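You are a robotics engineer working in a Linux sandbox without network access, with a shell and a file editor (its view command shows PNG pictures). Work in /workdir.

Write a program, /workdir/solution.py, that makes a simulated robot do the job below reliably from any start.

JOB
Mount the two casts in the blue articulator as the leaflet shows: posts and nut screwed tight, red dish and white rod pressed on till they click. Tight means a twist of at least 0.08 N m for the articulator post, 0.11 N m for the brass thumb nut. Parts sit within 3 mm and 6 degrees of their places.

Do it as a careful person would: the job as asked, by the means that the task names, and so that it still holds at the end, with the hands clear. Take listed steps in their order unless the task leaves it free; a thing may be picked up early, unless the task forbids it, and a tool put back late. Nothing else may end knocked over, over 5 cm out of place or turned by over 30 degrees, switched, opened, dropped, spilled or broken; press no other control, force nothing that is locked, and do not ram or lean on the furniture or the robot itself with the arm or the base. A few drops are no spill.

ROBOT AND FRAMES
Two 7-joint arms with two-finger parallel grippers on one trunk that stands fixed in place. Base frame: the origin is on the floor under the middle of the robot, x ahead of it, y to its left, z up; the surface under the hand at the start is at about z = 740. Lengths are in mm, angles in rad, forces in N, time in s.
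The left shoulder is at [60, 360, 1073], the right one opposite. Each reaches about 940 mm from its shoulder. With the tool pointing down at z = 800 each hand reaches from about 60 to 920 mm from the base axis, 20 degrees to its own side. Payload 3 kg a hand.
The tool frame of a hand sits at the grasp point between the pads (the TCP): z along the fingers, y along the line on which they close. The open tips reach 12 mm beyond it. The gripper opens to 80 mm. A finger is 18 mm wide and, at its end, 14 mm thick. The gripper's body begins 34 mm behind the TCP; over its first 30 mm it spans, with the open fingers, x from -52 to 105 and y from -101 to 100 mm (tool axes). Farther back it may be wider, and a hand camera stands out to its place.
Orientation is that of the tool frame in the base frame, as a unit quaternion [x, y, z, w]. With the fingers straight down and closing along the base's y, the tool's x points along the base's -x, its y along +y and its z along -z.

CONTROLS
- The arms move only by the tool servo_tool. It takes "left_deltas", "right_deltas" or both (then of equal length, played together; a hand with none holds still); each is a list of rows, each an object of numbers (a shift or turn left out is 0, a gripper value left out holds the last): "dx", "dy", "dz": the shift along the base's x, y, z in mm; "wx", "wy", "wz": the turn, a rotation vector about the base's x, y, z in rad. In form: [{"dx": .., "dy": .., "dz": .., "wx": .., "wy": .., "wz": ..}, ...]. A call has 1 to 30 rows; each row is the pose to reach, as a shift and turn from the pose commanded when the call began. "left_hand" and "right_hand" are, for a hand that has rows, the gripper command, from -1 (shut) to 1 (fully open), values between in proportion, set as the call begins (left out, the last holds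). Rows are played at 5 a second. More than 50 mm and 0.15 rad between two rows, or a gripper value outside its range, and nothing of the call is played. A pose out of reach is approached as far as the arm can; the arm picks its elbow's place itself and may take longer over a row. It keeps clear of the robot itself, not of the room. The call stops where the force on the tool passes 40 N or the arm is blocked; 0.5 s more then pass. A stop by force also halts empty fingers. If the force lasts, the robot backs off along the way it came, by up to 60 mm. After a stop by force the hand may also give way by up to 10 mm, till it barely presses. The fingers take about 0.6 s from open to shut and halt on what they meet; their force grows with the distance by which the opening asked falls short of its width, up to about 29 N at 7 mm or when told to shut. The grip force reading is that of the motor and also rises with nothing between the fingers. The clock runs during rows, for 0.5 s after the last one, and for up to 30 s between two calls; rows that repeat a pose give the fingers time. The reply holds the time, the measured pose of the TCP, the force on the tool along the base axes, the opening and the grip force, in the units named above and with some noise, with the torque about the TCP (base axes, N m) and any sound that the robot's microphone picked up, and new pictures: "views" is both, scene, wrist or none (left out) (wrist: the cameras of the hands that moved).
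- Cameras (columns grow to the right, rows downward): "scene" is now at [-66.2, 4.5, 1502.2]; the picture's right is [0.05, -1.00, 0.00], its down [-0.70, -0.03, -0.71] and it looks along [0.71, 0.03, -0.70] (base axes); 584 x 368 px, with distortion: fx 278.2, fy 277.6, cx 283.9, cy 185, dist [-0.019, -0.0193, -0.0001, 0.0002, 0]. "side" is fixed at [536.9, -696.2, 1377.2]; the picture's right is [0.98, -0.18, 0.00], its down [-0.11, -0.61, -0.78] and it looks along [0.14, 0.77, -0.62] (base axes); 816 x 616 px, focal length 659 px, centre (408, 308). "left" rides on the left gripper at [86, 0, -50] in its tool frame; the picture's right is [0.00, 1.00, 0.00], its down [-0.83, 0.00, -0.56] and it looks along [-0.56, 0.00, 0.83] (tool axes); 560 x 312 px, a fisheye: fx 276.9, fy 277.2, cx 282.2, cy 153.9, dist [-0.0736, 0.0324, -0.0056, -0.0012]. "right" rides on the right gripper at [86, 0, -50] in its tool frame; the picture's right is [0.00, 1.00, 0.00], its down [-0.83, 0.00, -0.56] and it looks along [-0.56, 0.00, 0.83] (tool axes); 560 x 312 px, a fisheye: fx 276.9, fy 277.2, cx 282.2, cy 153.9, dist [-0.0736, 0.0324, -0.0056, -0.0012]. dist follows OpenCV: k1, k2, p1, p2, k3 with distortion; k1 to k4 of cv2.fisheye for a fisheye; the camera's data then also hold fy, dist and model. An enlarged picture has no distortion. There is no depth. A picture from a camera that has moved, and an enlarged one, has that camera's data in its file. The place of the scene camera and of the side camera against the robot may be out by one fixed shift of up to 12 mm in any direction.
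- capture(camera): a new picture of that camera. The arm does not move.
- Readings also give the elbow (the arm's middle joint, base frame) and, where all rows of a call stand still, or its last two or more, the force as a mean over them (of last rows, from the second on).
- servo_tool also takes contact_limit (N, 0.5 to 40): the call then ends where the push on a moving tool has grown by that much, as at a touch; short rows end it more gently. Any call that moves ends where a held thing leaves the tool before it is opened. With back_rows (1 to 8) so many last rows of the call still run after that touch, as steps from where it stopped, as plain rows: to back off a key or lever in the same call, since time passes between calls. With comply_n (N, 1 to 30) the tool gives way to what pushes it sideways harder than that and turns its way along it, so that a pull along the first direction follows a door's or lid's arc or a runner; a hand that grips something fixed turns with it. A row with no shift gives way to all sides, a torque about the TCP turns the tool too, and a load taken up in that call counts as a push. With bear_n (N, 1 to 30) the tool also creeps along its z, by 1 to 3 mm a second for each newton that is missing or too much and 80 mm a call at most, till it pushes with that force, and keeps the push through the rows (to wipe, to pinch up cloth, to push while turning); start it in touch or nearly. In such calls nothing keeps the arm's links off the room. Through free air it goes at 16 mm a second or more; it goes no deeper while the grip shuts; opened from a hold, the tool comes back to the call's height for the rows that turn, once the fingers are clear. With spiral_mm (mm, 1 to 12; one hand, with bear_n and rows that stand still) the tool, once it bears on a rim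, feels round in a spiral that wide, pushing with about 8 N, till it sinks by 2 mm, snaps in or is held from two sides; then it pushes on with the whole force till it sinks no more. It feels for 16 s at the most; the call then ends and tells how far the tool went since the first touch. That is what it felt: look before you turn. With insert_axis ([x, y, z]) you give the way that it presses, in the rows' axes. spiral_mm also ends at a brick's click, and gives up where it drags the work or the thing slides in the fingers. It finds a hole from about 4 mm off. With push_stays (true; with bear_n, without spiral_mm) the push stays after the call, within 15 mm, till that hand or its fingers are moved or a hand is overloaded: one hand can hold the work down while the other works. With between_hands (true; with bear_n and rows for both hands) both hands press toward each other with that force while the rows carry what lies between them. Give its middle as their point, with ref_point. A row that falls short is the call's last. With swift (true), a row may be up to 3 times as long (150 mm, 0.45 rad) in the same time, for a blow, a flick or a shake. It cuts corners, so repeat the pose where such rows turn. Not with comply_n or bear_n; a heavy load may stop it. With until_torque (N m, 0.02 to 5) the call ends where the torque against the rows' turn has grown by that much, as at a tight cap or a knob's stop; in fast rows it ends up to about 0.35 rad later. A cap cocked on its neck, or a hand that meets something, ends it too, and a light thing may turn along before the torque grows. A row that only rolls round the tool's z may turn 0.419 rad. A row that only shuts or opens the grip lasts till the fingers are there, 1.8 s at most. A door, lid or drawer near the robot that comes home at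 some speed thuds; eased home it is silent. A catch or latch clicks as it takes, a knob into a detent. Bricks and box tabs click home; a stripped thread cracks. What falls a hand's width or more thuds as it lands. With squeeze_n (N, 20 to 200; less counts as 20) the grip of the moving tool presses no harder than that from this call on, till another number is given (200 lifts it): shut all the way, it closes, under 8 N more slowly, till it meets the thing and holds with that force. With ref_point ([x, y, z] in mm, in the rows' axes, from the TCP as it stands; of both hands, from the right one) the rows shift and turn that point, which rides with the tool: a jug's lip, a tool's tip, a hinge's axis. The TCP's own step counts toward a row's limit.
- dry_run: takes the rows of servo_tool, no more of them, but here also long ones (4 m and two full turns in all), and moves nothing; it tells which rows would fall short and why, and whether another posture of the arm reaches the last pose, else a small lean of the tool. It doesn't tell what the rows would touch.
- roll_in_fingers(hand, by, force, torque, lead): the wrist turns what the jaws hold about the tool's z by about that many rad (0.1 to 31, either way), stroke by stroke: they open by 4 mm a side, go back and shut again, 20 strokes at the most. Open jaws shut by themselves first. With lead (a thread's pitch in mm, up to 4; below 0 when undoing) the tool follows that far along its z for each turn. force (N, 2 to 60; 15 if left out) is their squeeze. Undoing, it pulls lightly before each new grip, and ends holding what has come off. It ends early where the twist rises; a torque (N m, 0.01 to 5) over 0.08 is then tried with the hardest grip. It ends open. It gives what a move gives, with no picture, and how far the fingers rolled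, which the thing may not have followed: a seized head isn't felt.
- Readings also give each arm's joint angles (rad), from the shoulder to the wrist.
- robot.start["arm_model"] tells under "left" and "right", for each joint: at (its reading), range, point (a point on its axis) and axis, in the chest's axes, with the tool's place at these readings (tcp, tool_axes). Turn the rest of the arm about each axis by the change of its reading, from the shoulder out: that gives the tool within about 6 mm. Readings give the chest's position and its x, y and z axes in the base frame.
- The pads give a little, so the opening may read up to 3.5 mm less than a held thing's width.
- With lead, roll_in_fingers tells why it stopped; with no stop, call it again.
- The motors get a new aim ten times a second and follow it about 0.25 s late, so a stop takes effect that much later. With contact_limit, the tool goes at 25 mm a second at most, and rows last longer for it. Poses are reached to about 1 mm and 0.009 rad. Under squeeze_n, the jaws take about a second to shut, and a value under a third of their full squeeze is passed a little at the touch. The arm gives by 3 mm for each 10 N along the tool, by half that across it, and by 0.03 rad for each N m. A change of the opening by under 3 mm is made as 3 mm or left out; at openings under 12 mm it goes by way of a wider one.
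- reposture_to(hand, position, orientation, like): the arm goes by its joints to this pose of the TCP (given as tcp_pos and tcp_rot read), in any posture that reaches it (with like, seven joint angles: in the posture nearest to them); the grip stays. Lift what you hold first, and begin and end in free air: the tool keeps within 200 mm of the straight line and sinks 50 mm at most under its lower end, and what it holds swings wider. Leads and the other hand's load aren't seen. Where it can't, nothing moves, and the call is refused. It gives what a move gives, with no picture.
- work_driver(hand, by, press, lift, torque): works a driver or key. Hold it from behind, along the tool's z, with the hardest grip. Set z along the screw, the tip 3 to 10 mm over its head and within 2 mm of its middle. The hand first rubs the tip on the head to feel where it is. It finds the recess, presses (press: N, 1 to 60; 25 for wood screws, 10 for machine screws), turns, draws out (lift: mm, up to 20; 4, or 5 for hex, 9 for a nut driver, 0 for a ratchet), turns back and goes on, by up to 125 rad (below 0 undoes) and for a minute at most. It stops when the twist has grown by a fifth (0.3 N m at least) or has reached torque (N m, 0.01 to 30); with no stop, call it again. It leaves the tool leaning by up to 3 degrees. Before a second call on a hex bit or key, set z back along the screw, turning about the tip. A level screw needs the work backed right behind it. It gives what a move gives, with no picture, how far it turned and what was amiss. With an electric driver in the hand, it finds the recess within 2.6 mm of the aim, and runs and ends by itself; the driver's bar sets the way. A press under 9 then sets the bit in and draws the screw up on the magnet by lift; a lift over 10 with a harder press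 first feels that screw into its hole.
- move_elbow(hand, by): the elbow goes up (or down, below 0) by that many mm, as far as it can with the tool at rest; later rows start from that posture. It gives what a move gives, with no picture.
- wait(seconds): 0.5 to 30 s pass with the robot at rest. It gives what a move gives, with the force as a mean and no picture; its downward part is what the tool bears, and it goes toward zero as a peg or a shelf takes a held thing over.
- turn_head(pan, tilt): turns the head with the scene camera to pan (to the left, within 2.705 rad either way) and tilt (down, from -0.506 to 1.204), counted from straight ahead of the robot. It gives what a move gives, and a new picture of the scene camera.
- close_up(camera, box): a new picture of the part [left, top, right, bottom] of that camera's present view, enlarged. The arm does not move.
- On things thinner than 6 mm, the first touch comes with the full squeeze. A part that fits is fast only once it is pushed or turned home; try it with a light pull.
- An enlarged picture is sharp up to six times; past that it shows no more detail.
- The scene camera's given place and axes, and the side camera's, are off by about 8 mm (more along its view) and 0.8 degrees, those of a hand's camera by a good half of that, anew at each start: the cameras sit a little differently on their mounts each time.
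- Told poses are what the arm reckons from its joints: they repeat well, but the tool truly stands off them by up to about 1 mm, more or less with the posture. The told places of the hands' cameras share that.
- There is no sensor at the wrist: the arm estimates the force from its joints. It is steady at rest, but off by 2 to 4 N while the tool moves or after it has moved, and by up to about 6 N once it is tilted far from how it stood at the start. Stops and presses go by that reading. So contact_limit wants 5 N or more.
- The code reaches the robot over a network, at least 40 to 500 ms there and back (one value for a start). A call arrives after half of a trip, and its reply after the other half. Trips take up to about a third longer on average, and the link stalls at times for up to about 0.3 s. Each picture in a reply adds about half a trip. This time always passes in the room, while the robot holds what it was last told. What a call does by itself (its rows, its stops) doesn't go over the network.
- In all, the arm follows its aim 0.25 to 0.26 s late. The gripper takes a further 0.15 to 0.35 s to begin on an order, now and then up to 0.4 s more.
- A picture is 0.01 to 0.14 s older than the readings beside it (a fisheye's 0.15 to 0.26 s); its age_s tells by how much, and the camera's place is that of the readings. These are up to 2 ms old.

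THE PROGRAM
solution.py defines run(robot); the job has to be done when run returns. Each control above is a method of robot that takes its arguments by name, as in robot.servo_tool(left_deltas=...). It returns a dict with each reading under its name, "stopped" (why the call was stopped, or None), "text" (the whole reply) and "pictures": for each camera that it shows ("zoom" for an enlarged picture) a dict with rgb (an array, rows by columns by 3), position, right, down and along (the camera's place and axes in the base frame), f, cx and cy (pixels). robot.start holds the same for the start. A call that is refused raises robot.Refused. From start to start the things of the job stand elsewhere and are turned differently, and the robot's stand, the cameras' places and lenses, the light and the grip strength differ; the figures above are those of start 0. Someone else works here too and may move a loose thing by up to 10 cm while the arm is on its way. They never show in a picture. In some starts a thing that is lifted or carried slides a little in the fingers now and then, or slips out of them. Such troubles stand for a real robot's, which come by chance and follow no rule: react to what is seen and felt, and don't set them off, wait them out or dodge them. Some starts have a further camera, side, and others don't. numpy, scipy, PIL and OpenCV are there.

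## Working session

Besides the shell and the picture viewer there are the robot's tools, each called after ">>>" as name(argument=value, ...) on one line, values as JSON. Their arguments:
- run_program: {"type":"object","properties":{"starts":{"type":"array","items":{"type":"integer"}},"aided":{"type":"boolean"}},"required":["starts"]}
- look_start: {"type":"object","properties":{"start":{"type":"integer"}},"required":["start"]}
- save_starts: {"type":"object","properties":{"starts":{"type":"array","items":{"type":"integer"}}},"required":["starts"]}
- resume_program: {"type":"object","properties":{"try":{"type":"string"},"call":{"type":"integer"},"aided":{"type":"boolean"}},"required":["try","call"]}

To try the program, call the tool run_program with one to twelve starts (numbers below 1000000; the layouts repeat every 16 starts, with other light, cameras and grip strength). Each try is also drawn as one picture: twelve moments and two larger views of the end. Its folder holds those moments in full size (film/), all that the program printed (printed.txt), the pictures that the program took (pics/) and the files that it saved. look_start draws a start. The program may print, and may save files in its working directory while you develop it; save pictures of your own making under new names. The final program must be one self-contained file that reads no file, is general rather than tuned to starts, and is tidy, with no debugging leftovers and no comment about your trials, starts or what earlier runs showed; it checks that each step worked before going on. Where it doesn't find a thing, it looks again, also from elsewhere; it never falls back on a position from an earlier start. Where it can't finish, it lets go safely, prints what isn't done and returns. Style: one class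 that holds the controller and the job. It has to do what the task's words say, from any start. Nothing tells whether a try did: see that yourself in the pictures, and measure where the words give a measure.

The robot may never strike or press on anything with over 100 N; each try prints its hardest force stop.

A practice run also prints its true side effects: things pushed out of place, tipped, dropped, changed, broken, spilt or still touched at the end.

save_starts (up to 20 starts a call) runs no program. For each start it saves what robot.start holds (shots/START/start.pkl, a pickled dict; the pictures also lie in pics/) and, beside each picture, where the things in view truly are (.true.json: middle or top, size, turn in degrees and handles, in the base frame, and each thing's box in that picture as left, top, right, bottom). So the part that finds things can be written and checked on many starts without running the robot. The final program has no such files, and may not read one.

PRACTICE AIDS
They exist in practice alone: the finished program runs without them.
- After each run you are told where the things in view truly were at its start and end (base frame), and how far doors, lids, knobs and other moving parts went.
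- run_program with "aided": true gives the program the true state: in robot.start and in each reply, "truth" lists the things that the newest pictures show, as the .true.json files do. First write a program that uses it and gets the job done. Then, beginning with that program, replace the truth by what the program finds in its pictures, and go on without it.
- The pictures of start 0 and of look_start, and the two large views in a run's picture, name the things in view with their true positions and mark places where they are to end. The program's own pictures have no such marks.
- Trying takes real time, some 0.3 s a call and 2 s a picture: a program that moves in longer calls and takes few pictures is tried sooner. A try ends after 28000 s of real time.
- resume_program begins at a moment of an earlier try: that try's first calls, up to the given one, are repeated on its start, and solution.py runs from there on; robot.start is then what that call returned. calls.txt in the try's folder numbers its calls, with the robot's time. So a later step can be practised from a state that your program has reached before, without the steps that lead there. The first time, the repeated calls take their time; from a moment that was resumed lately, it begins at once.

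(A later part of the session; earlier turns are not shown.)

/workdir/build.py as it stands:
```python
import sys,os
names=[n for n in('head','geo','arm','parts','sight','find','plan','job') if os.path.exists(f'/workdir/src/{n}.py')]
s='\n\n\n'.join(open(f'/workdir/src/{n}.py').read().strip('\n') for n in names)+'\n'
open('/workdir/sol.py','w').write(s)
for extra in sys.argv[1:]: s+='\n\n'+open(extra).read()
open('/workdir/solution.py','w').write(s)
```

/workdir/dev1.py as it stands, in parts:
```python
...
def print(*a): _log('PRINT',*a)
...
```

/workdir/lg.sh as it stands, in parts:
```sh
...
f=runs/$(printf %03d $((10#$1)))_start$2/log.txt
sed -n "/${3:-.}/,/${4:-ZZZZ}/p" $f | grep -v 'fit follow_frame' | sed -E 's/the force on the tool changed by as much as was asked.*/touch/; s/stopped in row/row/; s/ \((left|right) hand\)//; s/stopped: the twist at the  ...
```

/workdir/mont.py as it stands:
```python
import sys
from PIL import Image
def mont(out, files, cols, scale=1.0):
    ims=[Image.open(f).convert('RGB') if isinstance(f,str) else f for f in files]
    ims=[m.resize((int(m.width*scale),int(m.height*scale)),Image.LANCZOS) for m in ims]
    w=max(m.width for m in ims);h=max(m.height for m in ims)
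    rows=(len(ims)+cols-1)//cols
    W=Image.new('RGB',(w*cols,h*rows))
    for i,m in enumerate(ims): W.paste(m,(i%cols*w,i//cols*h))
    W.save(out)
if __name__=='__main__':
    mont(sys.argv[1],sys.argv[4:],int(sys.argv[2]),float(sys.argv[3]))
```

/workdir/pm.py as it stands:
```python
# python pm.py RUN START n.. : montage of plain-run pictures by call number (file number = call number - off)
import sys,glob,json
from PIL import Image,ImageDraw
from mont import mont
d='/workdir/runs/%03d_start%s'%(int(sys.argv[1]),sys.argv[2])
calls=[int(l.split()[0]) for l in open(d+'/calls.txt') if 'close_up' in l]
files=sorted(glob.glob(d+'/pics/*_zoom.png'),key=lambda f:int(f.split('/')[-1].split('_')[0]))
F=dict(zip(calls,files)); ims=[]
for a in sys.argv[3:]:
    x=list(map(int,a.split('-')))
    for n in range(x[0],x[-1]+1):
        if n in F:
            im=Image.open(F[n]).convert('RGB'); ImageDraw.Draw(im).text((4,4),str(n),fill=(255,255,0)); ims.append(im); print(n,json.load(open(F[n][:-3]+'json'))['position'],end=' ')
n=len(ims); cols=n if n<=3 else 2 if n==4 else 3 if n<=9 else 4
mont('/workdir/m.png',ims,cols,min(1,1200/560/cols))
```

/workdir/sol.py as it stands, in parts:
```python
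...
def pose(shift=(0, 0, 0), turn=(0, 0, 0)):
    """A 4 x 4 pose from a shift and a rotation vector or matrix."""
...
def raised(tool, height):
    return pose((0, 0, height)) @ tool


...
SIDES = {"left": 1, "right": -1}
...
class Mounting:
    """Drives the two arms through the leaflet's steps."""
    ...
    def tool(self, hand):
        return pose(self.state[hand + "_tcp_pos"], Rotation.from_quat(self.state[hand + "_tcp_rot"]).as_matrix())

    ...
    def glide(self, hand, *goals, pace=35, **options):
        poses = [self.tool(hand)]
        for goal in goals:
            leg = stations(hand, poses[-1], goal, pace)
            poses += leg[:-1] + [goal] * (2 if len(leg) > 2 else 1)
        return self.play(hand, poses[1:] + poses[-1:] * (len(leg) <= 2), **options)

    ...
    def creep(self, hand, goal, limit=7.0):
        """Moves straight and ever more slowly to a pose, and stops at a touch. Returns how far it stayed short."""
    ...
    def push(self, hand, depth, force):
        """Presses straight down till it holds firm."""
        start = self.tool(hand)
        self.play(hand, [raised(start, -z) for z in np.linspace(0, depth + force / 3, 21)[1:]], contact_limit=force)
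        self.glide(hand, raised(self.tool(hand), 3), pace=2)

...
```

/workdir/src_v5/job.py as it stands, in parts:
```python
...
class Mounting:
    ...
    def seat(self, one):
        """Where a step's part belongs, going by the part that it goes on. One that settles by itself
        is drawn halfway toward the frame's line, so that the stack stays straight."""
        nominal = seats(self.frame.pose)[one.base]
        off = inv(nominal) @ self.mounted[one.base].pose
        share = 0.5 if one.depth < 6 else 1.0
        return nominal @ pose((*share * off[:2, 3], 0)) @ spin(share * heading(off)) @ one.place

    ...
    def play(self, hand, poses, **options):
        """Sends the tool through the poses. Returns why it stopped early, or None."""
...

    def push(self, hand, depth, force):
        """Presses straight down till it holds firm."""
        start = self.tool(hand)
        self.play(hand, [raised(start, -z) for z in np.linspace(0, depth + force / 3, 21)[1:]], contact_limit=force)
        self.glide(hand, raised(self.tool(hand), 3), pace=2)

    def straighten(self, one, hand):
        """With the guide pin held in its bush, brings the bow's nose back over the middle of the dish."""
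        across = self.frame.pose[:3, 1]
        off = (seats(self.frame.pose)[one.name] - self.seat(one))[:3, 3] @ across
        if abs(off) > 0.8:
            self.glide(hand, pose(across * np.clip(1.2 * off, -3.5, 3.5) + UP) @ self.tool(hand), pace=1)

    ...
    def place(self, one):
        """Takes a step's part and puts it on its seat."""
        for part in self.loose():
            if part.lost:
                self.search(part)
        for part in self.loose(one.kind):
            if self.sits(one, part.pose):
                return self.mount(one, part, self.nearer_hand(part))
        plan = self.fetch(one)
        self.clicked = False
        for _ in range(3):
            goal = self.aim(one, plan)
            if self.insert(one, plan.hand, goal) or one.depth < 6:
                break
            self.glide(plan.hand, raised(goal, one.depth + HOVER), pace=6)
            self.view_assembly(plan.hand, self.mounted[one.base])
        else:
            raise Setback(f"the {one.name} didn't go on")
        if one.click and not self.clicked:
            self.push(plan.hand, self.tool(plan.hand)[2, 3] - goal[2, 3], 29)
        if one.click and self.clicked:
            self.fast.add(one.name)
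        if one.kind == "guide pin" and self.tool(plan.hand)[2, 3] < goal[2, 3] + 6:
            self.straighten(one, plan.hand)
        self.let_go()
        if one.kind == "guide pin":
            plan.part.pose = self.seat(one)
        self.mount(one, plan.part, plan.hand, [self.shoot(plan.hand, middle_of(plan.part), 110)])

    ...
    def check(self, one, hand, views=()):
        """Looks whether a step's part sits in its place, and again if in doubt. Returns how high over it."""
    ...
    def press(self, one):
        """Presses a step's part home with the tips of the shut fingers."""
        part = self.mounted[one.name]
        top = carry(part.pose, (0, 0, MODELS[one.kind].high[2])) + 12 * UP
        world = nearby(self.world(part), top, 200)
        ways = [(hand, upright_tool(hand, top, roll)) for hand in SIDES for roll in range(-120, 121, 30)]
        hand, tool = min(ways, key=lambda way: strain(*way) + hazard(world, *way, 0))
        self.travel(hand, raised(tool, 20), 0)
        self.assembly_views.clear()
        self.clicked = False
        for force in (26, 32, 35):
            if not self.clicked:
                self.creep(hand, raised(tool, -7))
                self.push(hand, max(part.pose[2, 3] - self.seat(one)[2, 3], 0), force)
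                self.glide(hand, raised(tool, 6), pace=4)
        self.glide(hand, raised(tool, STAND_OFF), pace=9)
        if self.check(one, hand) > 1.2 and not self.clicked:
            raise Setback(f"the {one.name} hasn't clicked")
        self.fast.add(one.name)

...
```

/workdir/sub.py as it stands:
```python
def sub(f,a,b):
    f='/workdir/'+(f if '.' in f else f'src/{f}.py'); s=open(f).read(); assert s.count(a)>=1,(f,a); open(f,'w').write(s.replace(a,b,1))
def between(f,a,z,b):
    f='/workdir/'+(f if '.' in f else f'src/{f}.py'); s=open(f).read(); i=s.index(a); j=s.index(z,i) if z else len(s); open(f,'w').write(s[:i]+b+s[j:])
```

```bash
cd /workdir; tail -48 runs/026_start77/calls.txt | awk '{printf "%s:%s:%s ", $1,$2,substr($4,1,2)}'; python pm.py 26 77 416-450 >/dev/null
```

```text
403:1207.2:cl 404:1211.7:se 405:1214.6:se 406:1219.2:se 407:1220.5:se 408:1221.7:se 409:1223.6:se 410:1228.2:se 411:1229.4:se 412:1230.7:se 413:1232.7:se 414:1237.3:se 415:1238.5:se 416:1239.8:se 417:1241.8:se 418:1245.5:se 419:1245.7:cl 420:1250.2:se 421:1250.3:cl 422:1254.2:se 423:1258.3:se 424:1258.4:cl 425:1262.8:se 426:1262.9:cl 427:1265.9:se 428:1266.0:cl 429:1266.3:cl 430:1271.2:se 431:1271.3:cl 432:1273.2:se 433:1277.2:se 434:1278.2:se 435:1279.5:se 436:1281.9:se 437:1286.9:se 438:1289.8:se 439:1289.9:cl 440:1291.5:se 441:1292.5:se 442:1296.1:se 443:1301.8:se 444:1303.4:se 445:1304.6:se 446:1306.7:se 447:1306.8:cl 448:1312.4:se 449:1312.5:cl 450:1316.9:se 
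```

View /workdir/m.png

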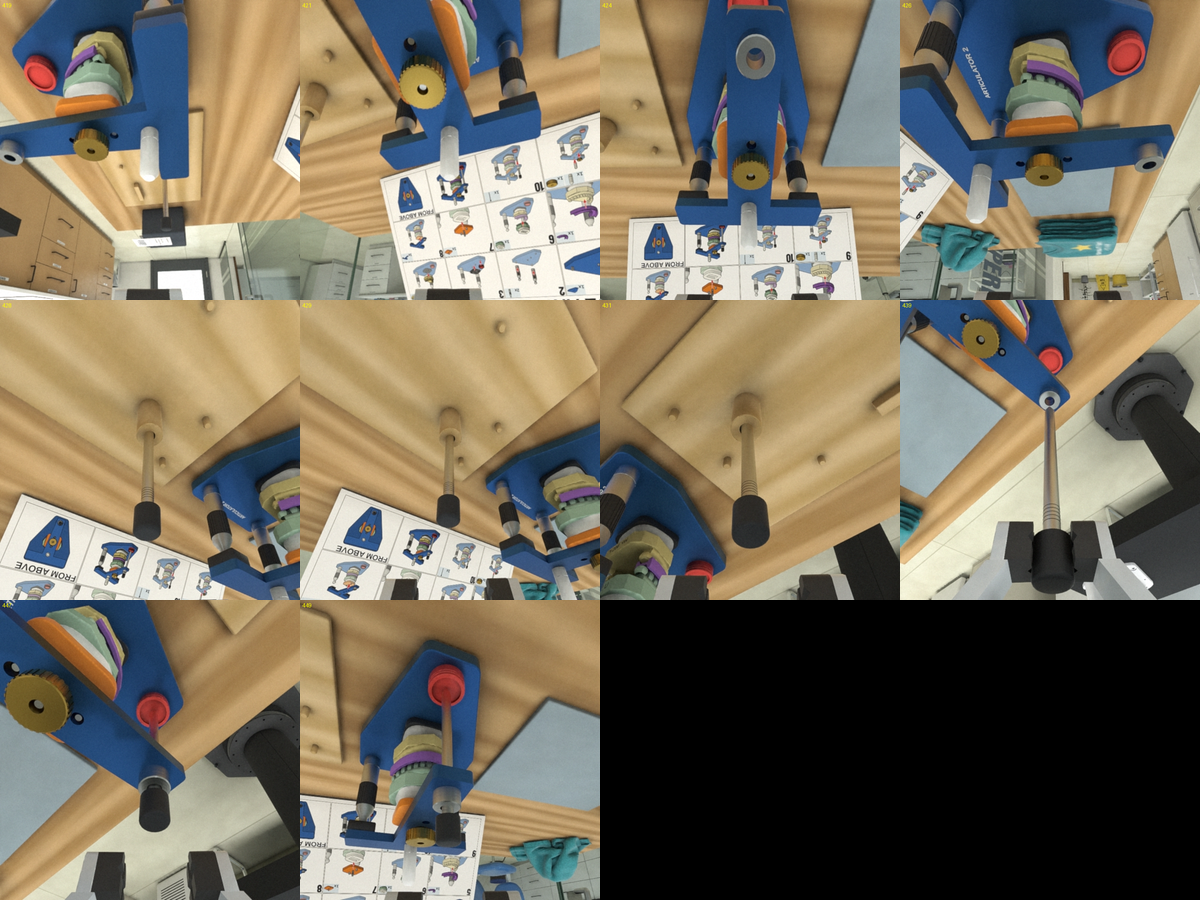

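```bash
cd /workdir; sed -n 378,406p runs/026_start77/calls.txt | awk '{printf "%s:%s:%s ", $1,$2,substr($4,1,2)}'; echo; python pm.py 26 77 384-403; echo; for d in runs/02[0124]_*; do [ -f $d/log.txt ] && echo "$d $(grep -c ' press ' $d/log.txt) $(grep -ci 'snap' $d/log.txt) $(grep ' press ' $d/log.txt | awk '{print $4 $5}' | tr '\n' ' ') $(grep 'CHECK white rod' $d/log.txt | tail -1 | awk '{print $7}' | cut -d'|' -f1)"; done | sed 's/runs.//; s/_start/:/'
```

```text
378:1155.1:cl 379:1159.5:se 380:1159.6:cl 381:1162.1:se 382:1162.2:cl 383:1162.4:cl 384:1167.4:se 385:1167.5:cl 386:1169.3:se 387:1173.3:se 388:1174.4:se 389:1175.6:se 390:1177.4:se 391:1185.6:se 392:1188.6:se 393:1188.7:cl 394:1190.4:se 395:1191.4:se 396:1194.3:se 397:1199.0:se 398:1200.2:se 399:1202.3:se 400:1204.4:se 401:1204.6:cl 402:1207.1:se 403:1207.2:cl 404:1211.7:se 405:1214.6:se 406:1219.2:se 
385 [661.9, 239.1, 885.2] 393 [739.9, 111.0, 860.2] 401 [741.3, 153.5, 849.8] 403 [714.1, 158.3, 1010.7] 
020:16 0 0  
020:17 0 1  
020:18 1 2 reddish  0.5
020:19 0 0  
020:20 0 0  
020:21 0 0  
020:22 0 1  
020:23 0 2  0.7
020:28 0 0  
020:29 0 0  
020:30 0 0  
020:31 0 2  -0.1
021:24 0 2  1.1
021:25 1 2 reddish  1.3
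021:26 0 2  0.1
021:32 0 2  0.0
021:35 1 2 reddish  -0.2
021:37 0 2  0.2
021:45 0 2  0.5
021:46 0 2  0.3
022:48 0 2  -0.3
022:49 0 2  0.8
022:50 0 2  0.3
022:51 0 2  0.2
022:52 0 2  0.8
022:53 0 2  0.1
022:54 0 2  2.0
022:55 1 2 reddish  0.3
024:57 1 2 reddish  0.1
024:62 0 2  0.8
024:64 0 2  0.3
024:65 1 2 whiterod  -0.1
024:66 1 2 whiterod  0.5
024:67 0 2  0.3
024:68 1 2 reddish  0.6
024:69 1 2 whiterod  0.7
```

View /workdir/m.png

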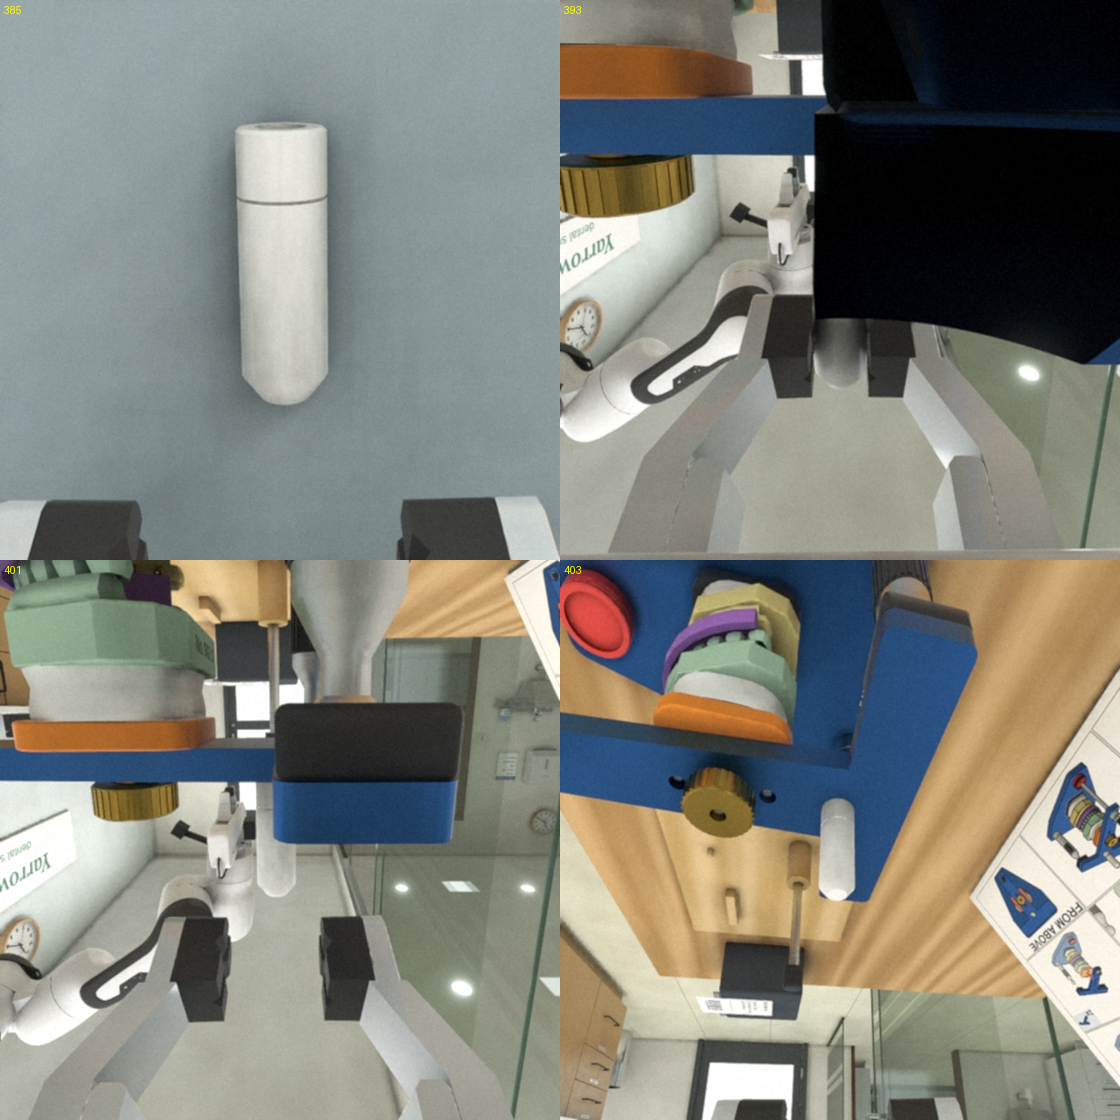

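```bash
cd /workdir && cat > ex77.py <<'E'
def run(robot):
    m = Mounting.__new__(Mounting); m.robot=robot; m.state=dict(robot.start); m.load=None; m.clicked=False
    hand=min(SIDES,key=m.opening); tool=raised(m.tool(hand),-20); print(hand,tool[:3,3].round(1))
    old=m.note
    def note(r):
        old(r); print(np.round(r[hand+'_tcp_pos'],1),np.round(r[hand+'_ft_force']),(r['stopped'] or '')[8:15],[l for l in r['text'].splitlines() if l.startswith('heard')]); return r
    m.note=note
    for force in (26,32,35,38):
        if not m.clicked:
            print('F',force); m.creep(hand,raised(tool,-7)); m.push(hand,1.0,force); m.glide(hand,raised(tool,6),pace=4)
    m.glide(hand,raised(tool,45),pace=9)
E
python build.py ex77.py
```

```text
(no output)
```

>>> resume_program(try="026_start77", call=404)

```text
start 77: the program ran to its end; ended at 1251 s after 17 calls; force stops 0; side effects: none; picture: runs/027_start77/film.png
truly, at the start (base frame, mm): blue articulator frame middle [710.0, 21.0, 755.0], turned -89.0 degrees; black mounting plate middle [652.0, 173.0, 754.0], turned -90.0 degrees; yellow lower cast middle [652.0, 260.0, 769.0], turned -90.0 degrees; purple bite record middle [608.0, 350.0, 753.0], turned 148.0 degrees; green upper cast middle [778.0, 342.0, 769.0], turned -96.0 degrees; orange mounting plate middle [750.0, 257.0, 765.0], turned -90.0 degrees; blue articulator bow middle [660.0, -266.0, 765.0], turned -176.0 degrees; guide pin middle [728.0, -154.0, 819.0], turned -90.0 degrees; articulator post middle [700.0, -105.0, 800.0], turned -90.0 degrees; articulator post middle [762.0, -105.0, 800.0], turned -90.0 degrees; red guide dish middle [750.0, 173.0, 754.0], turned -90.0 degrees; brass thumb nut middle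 [640.0, -105.0, 755.0], turned -90.0 degrees; white rest rod middle [633.0, -149.0, 755.0], turned 68.0 degrees; wooden parts board middle [700.0, -205.0, 765.0], turned -90.0 degrees; address label middle [659.0, -430.0, 815.0], turned -90.0 degrees; grey cast board middle [700.0, 265.0, 744.0], turned -90.0 degrees
truly, at the end (base frame, mm): blue articulator frame middle [683.0, 22.0, 755.0], turned -90.0 degrees; black mounting plate middle [689.0, 22.0, 764.0], turned -90.0 degrees; yellow lower cast middle [686.0, 22.0, 787.0], turned -91.0 degrees; purple bite record middle [678.0, 23.0, 810.0], turned -92.0 degrees; green upper cast middle [686.0, 23.0, 833.0], turned -92.0 degrees; orange mounting plate middle [688.0, 23.0, 867.0], turned -93.0 degrees; blue articulator bow middle [683.0, 23.0, 868.0], turned -91.0 degrees; guide pin middle [728.0, -155.0, 819.0], turned -90.0 degrees; articulator post middle [753.0, 77.0, 811.0], turned -86.0 degrees; articulator post middle [753.0, -33.0, 811.0], turned -117.0 degrees; red guide dish middle [615.0, 21.0, 765.0], turned -90.0 degrees; brass thumb nut middle [688.0, 23.0, 880.0], turned -122.0 degrees; white rest rod middle [736.0, 22.0, 895.0], turned 81.0 degrees; address label middle [659.0, -430.0, 815.0], turned -90.0 degrees; label feeder middle [691.0, -430.0, 777.0], turned -90.0 degrees; leaflet middle [1005.0, 8.0, 873.0], turned -86.0 degrees
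left [736.4  22.3 929.6]
F 26
[736.7  21.9 929.2] [ 2. -0. -1.] in row  []
[737.   21.8 928.9] [ 1. -1. 12.]  []
[736.8  22.1 929. ] [ 1. -1.  9.]  []
[735.4  21.9 929.8] [ 2. -1. -2.]  []
F 32
[737.2  22.5 929.4] [ 1. -1. -2.] in row  []
[737.1  22.  929. ] [ 1.  0. 17.]  []
[736.9  21.8 929.2] [ 1.  0. 12.]  []
[735.7  22.7 929.2] [ 2. -1.  4.]  []
F 35
[737.2  22.  929.3] [ 1.  0. -1.] in row  []
[738.7  21.9 928.8] [-0.  1. 16.]  []
[738.1  21.8 929. ] [ 0.  1. 13.]  []
[736.2  22.2 929.2] [2. 0. 5.]  []
F 38
[737.3  22.3 929.5] [ 1. -0. -1.] in row  []
[737.4  22.1 928.2] [-3.  1. 18.]  ['heard: snap']
[737.5  22.1 928.2] [-1.  0. 14.]  []
[736.7  22.3 928.3] [ 3. -1.  2.]  []
[735.8  22.1 972.1] [ 0. -1. -3.]  []
```

```bash
cd /workdir; for d in runs/022_* runs/024_*; do echo "== $d"; grep -E "contact_limit': (29|26|32|35)|snap" -A1 $d/log.txt | grep -v "fit\|^--" | sed -E "s/ +/ /g; s/stopped in row ([0-9]+) .*was asked[^|]*/STOP\1/; s/the commanded pose.*one//; s/.contact_limit.: //" | cut -c1-120 | grep servo; done | head -90; grep -n "class _Robot" -A22 dev.py
```

```text
== runs/022_start48
 573 #207 servo {29} [582.6 31.2 773.5] F [-7. 3. 22.] w 30.6 | heard: snap
 1098 #379 servo {29} [704.8 38.6 893.8] F [-2. -1. 25.] w 13.2 | heard: snap
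== runs/022_start49
 555 #166 servo {29} [612.3 131.2 774.1] F [-5. 3. 19.] w 30.2 | heard: snap
 1155 #339 servo {29} [729.4 123. 902.4] F [-4. 0. 17.] w 13.0 | heard: snap
== runs/022_start50
 592 #205 servo {29} [604.2 -22.5 773.5] F [-4. 2. 18.] w 30.4 | heard: snap
 1124 #380 servo {29} [726.9 -21.7 902.1] F [-5. -5. 19.] w 13.9 | heard: snap
== runs/022_start51
 549 #177 servo {29} [616.4 81.6 774.7] F [-2. 4. 21.] w 29.9 | heard: snap
 1222 #382 servo {29} [737.8 80.4 903.5] F [-0. 4. 26.] w 12.8 | heard: snap
== runs/022_start52
 552 #170 servo {29} [589.3 -80.3 774.1] F [-4. 5. 18.] w 30.2 | heard: snap
 1169 #353 servo {29} [706.9 -65.6 902.2] F [-3. -3. 24.] w 13.0 | heard: snap
== runs/022_start53
 578 #179 servo {29} [603. -20.3 772.8] F [-7. 3. 17.] w 30.4 | heard: snap
 1290 #396 servo {29} [725.2 -12.6 901.9] F [-1. 0. 23.] w 12.9 | heard: snap
== runs/022_start54
 489 #163 servo {29} [631.9 80.3 773.7] F [-10. 4. 19.] w 30.2 | heard: snap
 1060 #348 servo {29} [748.8 90.6 899.9] F [-2. 0. 25.] w 13.0 | heard: snap
== runs/022_start55
 632 #195 servo {32} [610. -30.7 783.1] F [-8. -4. 24.] w 0.0 | heard: snap
 1247 #374 servo {29} [726.7 -36.5 901.1] F [ 0. -1. 27.] w 13.0 | heard: snap
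== runs/024_start57
 550 #183 servo {26} [581.9 30.3 783. ] F [-8. 6. 20.] w 0.0 | heard: snap
 1112 #367 servo {29} [704.9 41.6 906.2] F [-4. 1. 23.] w 12.4 | heard: snap
== runs/024_start62
 627 #187 servo {29} [563.8 31.5 773.9] F [-5. 6. 22.] w 30.4 | heard: snap
 1304 #389 servo {29} [687.7 19.8 901.9] F [-3. -3. 22.] w 12.9 | heard: snap
== runs/024_start64
 567 #189 servo {29} [578.5 26.5 774.2] F [-8. 7. 22.] w 30.2 | heard: snap
 1089 #361 servo {29} [700.1 40.5 894.7] F [-4. -3. 21.] w 12.9 | heard: snap
== runs/024_start65
 493 #163 servo {29} [612.5 129.9 774.2] F [-10. 2. 23.] w 30.3 | heard: snap
 1124 #375 servo {35} [735.1 129.1 928.9] F [-2. 2. 20.] w 0.0 | heard: snap
== runs/024_start66
 617 #207 servo {29} [603. -21.2 773.2] F [-7. 1. 19.] w 30.4 | heard: snap
 1248 #412 servo {32} [725.2 -20.1 929.2] F [ 1. -1. 20.] w 0.0 | heard: snap
== runs/024_start67
 538 #173 servo {29} [614.5 80.5 773.4] F [-8. 2. 21.] w 30.4 | heard: snap
 1215 #385 servo {29} [736.8 86. 902.3] F [-3. 1. 24.] w 12.7 | heard: snap
== runs/024_start68
 528 #180 servo {26} [581.4 -79.6 782.8] F [-6. -5. 23.] w 0.0 | heard: snap
 1054 #346 servo {29} [697.8 -66.9 901.1] F [-5. -5. 29.] w 13.0 | heard: snap
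== runs/024_start69
 537 #178 servo {29} [603.9 -20.7 774.1] F [-8. 5. 25.] w 30.1 | heard: snap
 1251 #423 servo {26} [728.6 -21.3 929. ] F [-1. -2. 14.] w 0.0 | heard: snap
10:class _Robot:
11-    def __init__(s,r): s._r=r; s.start=r.start; s.Refused=r.Refused; s.n=0
12-    def __getattr__(s,k):
13-        f=getattr(s._r,k)
14-        def g(**a):
15-            r=f(**a); s.n+=1
16-            x=[l for l in r['text'].split('\n') if l and not _re.match(r'(time|left_|right_|chest|head |stops so far|picture|zoom|scene|left|right|side)',l)]
17-            if (r['stopped'] or x) and k not in('close_up','capture','turn_head'):
18-                h=a.get('hand') or ('left' if 'left_deltas' in a else 'right')
19-                _log('   #%d'%s.n,k[:5],{q:v for q,v in a.items() if 'deltas' not in q and q!='hand'},np.round(r[h+'_tcp_pos'],1),'F',np.round(r[h+'_ft_force']),'w',r[h+'_gripper_width'],'|',' / '.join(x)[:260])
20-            return r
21-        return g
22-_NAMES={'post':'post','black plate':'black','dish':'dish','lower cast':'lower','bite record':'bite','upper cast':'upper cast','orange plate':'orange','bow':'bow','nut':'nut','rod':'rod','guide pin':'pin','frame':'frame'}
23-def _truth(m,kind): return [np.round(t.get('centre',0)).tolist() for t in (lambda x:x['things'] if isinstance(x,dict) else x)(m.state.get('truth') or []) if _NAMES[kind] in t['name']]
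24-_drop=Record(rng=None,p=0,done=set(),armed=None)
25-_p0=Mounting.play; _a0=Mounting.aim
26-def _aim(s,one,plan):
27-    if _drop.p and one.name not in _drop.done:
28-        _drop.done.add(one.name); u,f,g=_drop.rng.random(3)
29-        if u<_drop.p: _drop.armed=f if g<0.6 else 0.7+0.3*f
30-    return _a0(s,one,plan)
31-def _play(s,hand,poses,**o):
32-    if _drop.armed is not None and s.load and len(poses)>4:
```

```bash
cd /workdir && python - <<'E'
from sub import *
between('job','    def push(self, hand, depth, force):','    def straighten(','''    def push(self, hand, depth, force):
        """Aims so many mm straight down against a part, and eases off again. Says whether the push reached a force."""
        start = self.tool(hand)
        stopped = self.play(hand, [raised(start, -z) for z in np.linspace(0, depth, 31)[1:]], contact_limit=force)
        if not stopped:
            self.glide(hand, raised(self.tool(hand), depth + self.tool(hand)[2, 3] - start[2, 3]), pace=3)
        return bool(stopped)

''')
sub('job','''            self.push(plan.hand, self.tool(plan.hand)[2, 3] - goal[2, 3], 29)
''','''            self.push(plan.hand, self.tool(plan.hand)[2, 3] - goal[2, 3] + 10, 29)
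''')
sub('job','''        self.clicked = False
        for force in (26, 32, 35):
            if not self.clicked:
                self.creep(hand, raised(tool, -7))
                self.push(hand, max(part.pose[2, 3] - self.seat(one)[2, 3], 0), force)
''','''        self.clicked = firm = False
        for force in (26, 33):
            if not self.clicked:
                self.creep(hand, raised(tool, -7))
                firm = self.push(hand, 36, force)
''')
sub('job','''        if self.check(one, hand) > 1.2 and not self.clicked:
''','''        home = self.check(one, hand) < 1.2 and firm
        if not self.clicked and not home:
''')
E
grep -n "def push" -A10 src/job.py; cat sub.py
cat > ex77.py <<'E'
def run(robot):
    m = Mounting.__new__(Mounting); m.robot=robot; m.state=dict(robot.start); m.load=None; m.clicked=False
    hand=min(SIDES,key=m.opening); tool=raised(m.tool(hand),-20); print(hand,tool[:3,3].round(1))
    old=m.note
    def note(r):
        old(r); print(np.round(r[hand+'_tcp_pos'],1),np.round(r[hand+'_ft_force']),(r['stopped'] or '')[8:80],[l for l in r['text'].splitlines() if l.startswith('heard')]); return r
    m.note=note
    for force in (26,33):
        print('F',force); m.creep(hand,raised(tool,-7)); print(m.push(hand,36,force)); m.glide(hand,raised(tool,6),pace=4)
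    m.glide(hand,raised(tool,45),pace=9)
E
python build.py ex77.py
```

```text
652:    def push(self, hand, depth, force):
653-        """Aims so many mm straight down against a part, and eases off again. Says whether the push reached a force."""
654-        start = self.tool(hand)
655-        stopped = self.play(hand, [raised(start, -z) for z in np.linspace(0, depth, 31)[1:]], contact_limit=force)
656-        if not stopped:
657-            self.glide(hand, raised(self.tool(hand), depth + self.tool(hand)[2, 3] - start[2, 3]), pace=3)
658-        return bool(stopped)
659-
660-    def straighten(self, one, hand):
661-        """With the guide pin held in its bush, brings the bow's nose back over the middle of the dish."""
662-        across = self.frame.pose[:3, 1]
def sub(f,a,b):
    f='/workdir/'+(f if '.' in f else f'src/{f}.py'); s=open(f).read(); assert s.count(a)>=1,(f,a); open(f,'w').write(s.replace(a,b,1))
def between(f,a,z,b):
    f='/workdir/'+(f if '.' in f else f'src/{f}.py'); s=open(f).read(); i=s.index(a); j=s.index(z,i) if z else len(s); open(f,'w').write(s[:i]+b+s[j:])
```

>>> resume_program(try="026_start77", call=404)

```text
start 77: the program ran to its end; ended at 1230 s after 7 calls; force stops 0; side effects: none; picture: runs/028_start77/film.png
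truly, at the start (base frame, mm): blue articulator frame middle [710.0, 21.0, 755.0], turned -89.0 degrees; black mounting plate middle [652.0, 173.0, 754.0], turned -90.0 degrees; yellow lower cast middle [652.0, 260.0, 769.0], turned -90.0 degrees; purple bite record middle [608.0, 350.0, 753.0], turned 148.0 degrees; green upper cast middle [778.0, 342.0, 769.0], turned -96.0 degrees; orange mounting plate middle [750.0, 257.0, 765.0], turned -90.0 degrees; blue articulator bow middle [660.0, -266.0, 765.0], turned -176.0 degrees; guide pin middle [728.0, -154.0, 819.0], turned -90.0 degrees; articulator post middle [700.0, -105.0, 800.0], turned -90.0 degrees; articulator post middle [762.0, -105.0, 800.0], turned -90.0 degrees; red guide dish middle [750.0, 173.0, 754.0], turned -90.0 degrees; brass thumb nut middle [640.0, -105.0, 755.0], turned -90.0 degrees; white rest rod middle [633.0, -149.0, 755.0], turned 68.0 degrees; wooden parts board middle [700.0, -205.0, 765.0], turned -90.0 degrees; address label middle [659.0, -430.0, 815.0], turned -90.0 degrees; grey cast board middle [700.0, 265.0, 744.0], turned -90.0 degrees
truly, at the end (base frame, mm): blue articulator frame middle [683.0, 22.0, 755.0], turned -90.0 degrees; black mounting plate middle [689.0, 22.0, 764.0], turned -90.0 degrees; yellow lower cast middle [686.0, 22.0, 787.0], turned -91.0 degrees; purple bite record middle [678.0, 23.0, 810.0], turned -92.0 degrees; green upper cast middle [686.0, 23.0, 833.0], turned -93.0 degrees; orange mounting plate middle [688.0, 23.0, 867.0], turned -93.0 degrees; blue articulator bow middle [683.0, 23.0, 868.0], turned -91.0 degrees; guide pin middle [728.0, -155.0, 819.0], turned -90.0 degrees; articulator post middle [753.0, 77.0, 811.0], turned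 -86.0 degrees; articulator post middle [753.0, -33.0, 811.0], turned -117.0 degrees; red guide dish middle [615.0, 21.0, 765.0], turned -90.0 degrees; brass thumb nut middle [688.0, 23.0, 880.0], turned -122.0 degrees; white rest rod middle [737.0, 22.0, 895.0], turned 81.0 degrees; address label middle [659.0, -430.0, 815.0], turned -90.0 degrees; label feeder middle [691.0, -430.0, 777.0], turned -90.0 degrees; leaflet middle [1005.0, 8.0, 873.0], turned -86.0 degrees
left [736.4  22.3 929.6]
F 26
[736.7  21.9 929.2] [ 2. -0. -1.] in row 11 (left hand): the force on the tool changed by as much as was a []
[737.   22.2 928.3] [ 2.  0. -0.] in row 17 (left hand): the force on the tool changed by as much as was a ['heard: snap']
True
[735.   22.4 934.5] [ 1. -1. -3.]  []
F 33
[736.6  22.3 928.2] [ 1. -0. -1.] in row 8 (left hand): the force on the tool changed by as much as was as []
[736.7  22.5 928.2] [0. 0. 2.] in row 19 (left hand): the force on the tool changed by as much as was a []
True
[735.7  22.6 934.3] [ 1. -1. -2.]  []
[736.6  22.1 975.4] [ 0. -1. -2.]  []
```

```bash
cd /workdir && python build.py && python - <<'E'
import glob
for d in sorted(glob.glob('runs/02[36]_*')):
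    L=[l.split() for l in open(d+'/calls.txt')]; t=[float(l[1]) for l in L]; k=[l[3] for l in L]; dt=[0]+[b-a for a,b in zip(t,t[1:])]
    out=[]
    for i in range(3,len(L)-3):
        if all(x=='servo_tool' for x in k[i-1:i+3]) and 3.4<dt[i]-dt[i+1]<3.6 and dt[i+1]<1.9: out.append(int(L[i][0]))
    print(d[5:],out)
E
sed -n 150,200p runs/026_start77/calls.txt | awk '{printf "%s:%.1f:%s ", $1,$2-p,substr($4,1,2); p=$2}'
```

```text
023_start56 [166, 352]
023_start57 [176]
023_start58 [349]
023_start59 [167]
023_start60 []
023_start61 [403]
023_start62 [413, 613]
023_start63 [71, 373]
026_start70 []
026_start71 [179, 354]
026_start72 [163, 176, 346]
026_start73 [174]
026_start74 []
026_start75 []
026_start76 [183, 187, 191, 370, 381, 389]
026_start77 [397, 410]
150:469.9:cl 151:1.3:se 152:1.1:se 153:2.7:se 154:1.1:se 155:1.8:se 156:0.1:cl 157:4.8:se 158:0.1:cl 159:4.5:se 160:0.1:cl 161:0.2:cl 162:4.8:se 163:0.1:cl 164:1.3:se 165:4.1:se 166:1.0:se 167:1.8:se 168:1.8:se 169:4.5:se 170:3.0:se 171:0.2:cl 172:1.3:se 173:1.0:se 174:2.4:se 175:4.6:se 176:1.3:se 177:1.6:se 178:2.1:se 179:0.1:cl 180:4.3:se 181:0.2:cl 182:2.7:se 183:0.1:cl 184:0.2:cl 185:4.5:se 186:0.2:cl 187:10.1:se 188:4.0:se 189:1.1:se 190:1.7:se 191:1.9:se 192:4.6:se 193:3.0:se 194:0.2:cl 195:1.6:se 196:1.0:se 197:2.6:se 198:1.3:se 199:2.0:se 200:0.2:cl 
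```

```bash
cd /workdir && python build.py dev.py
```

```text
(no output)
```

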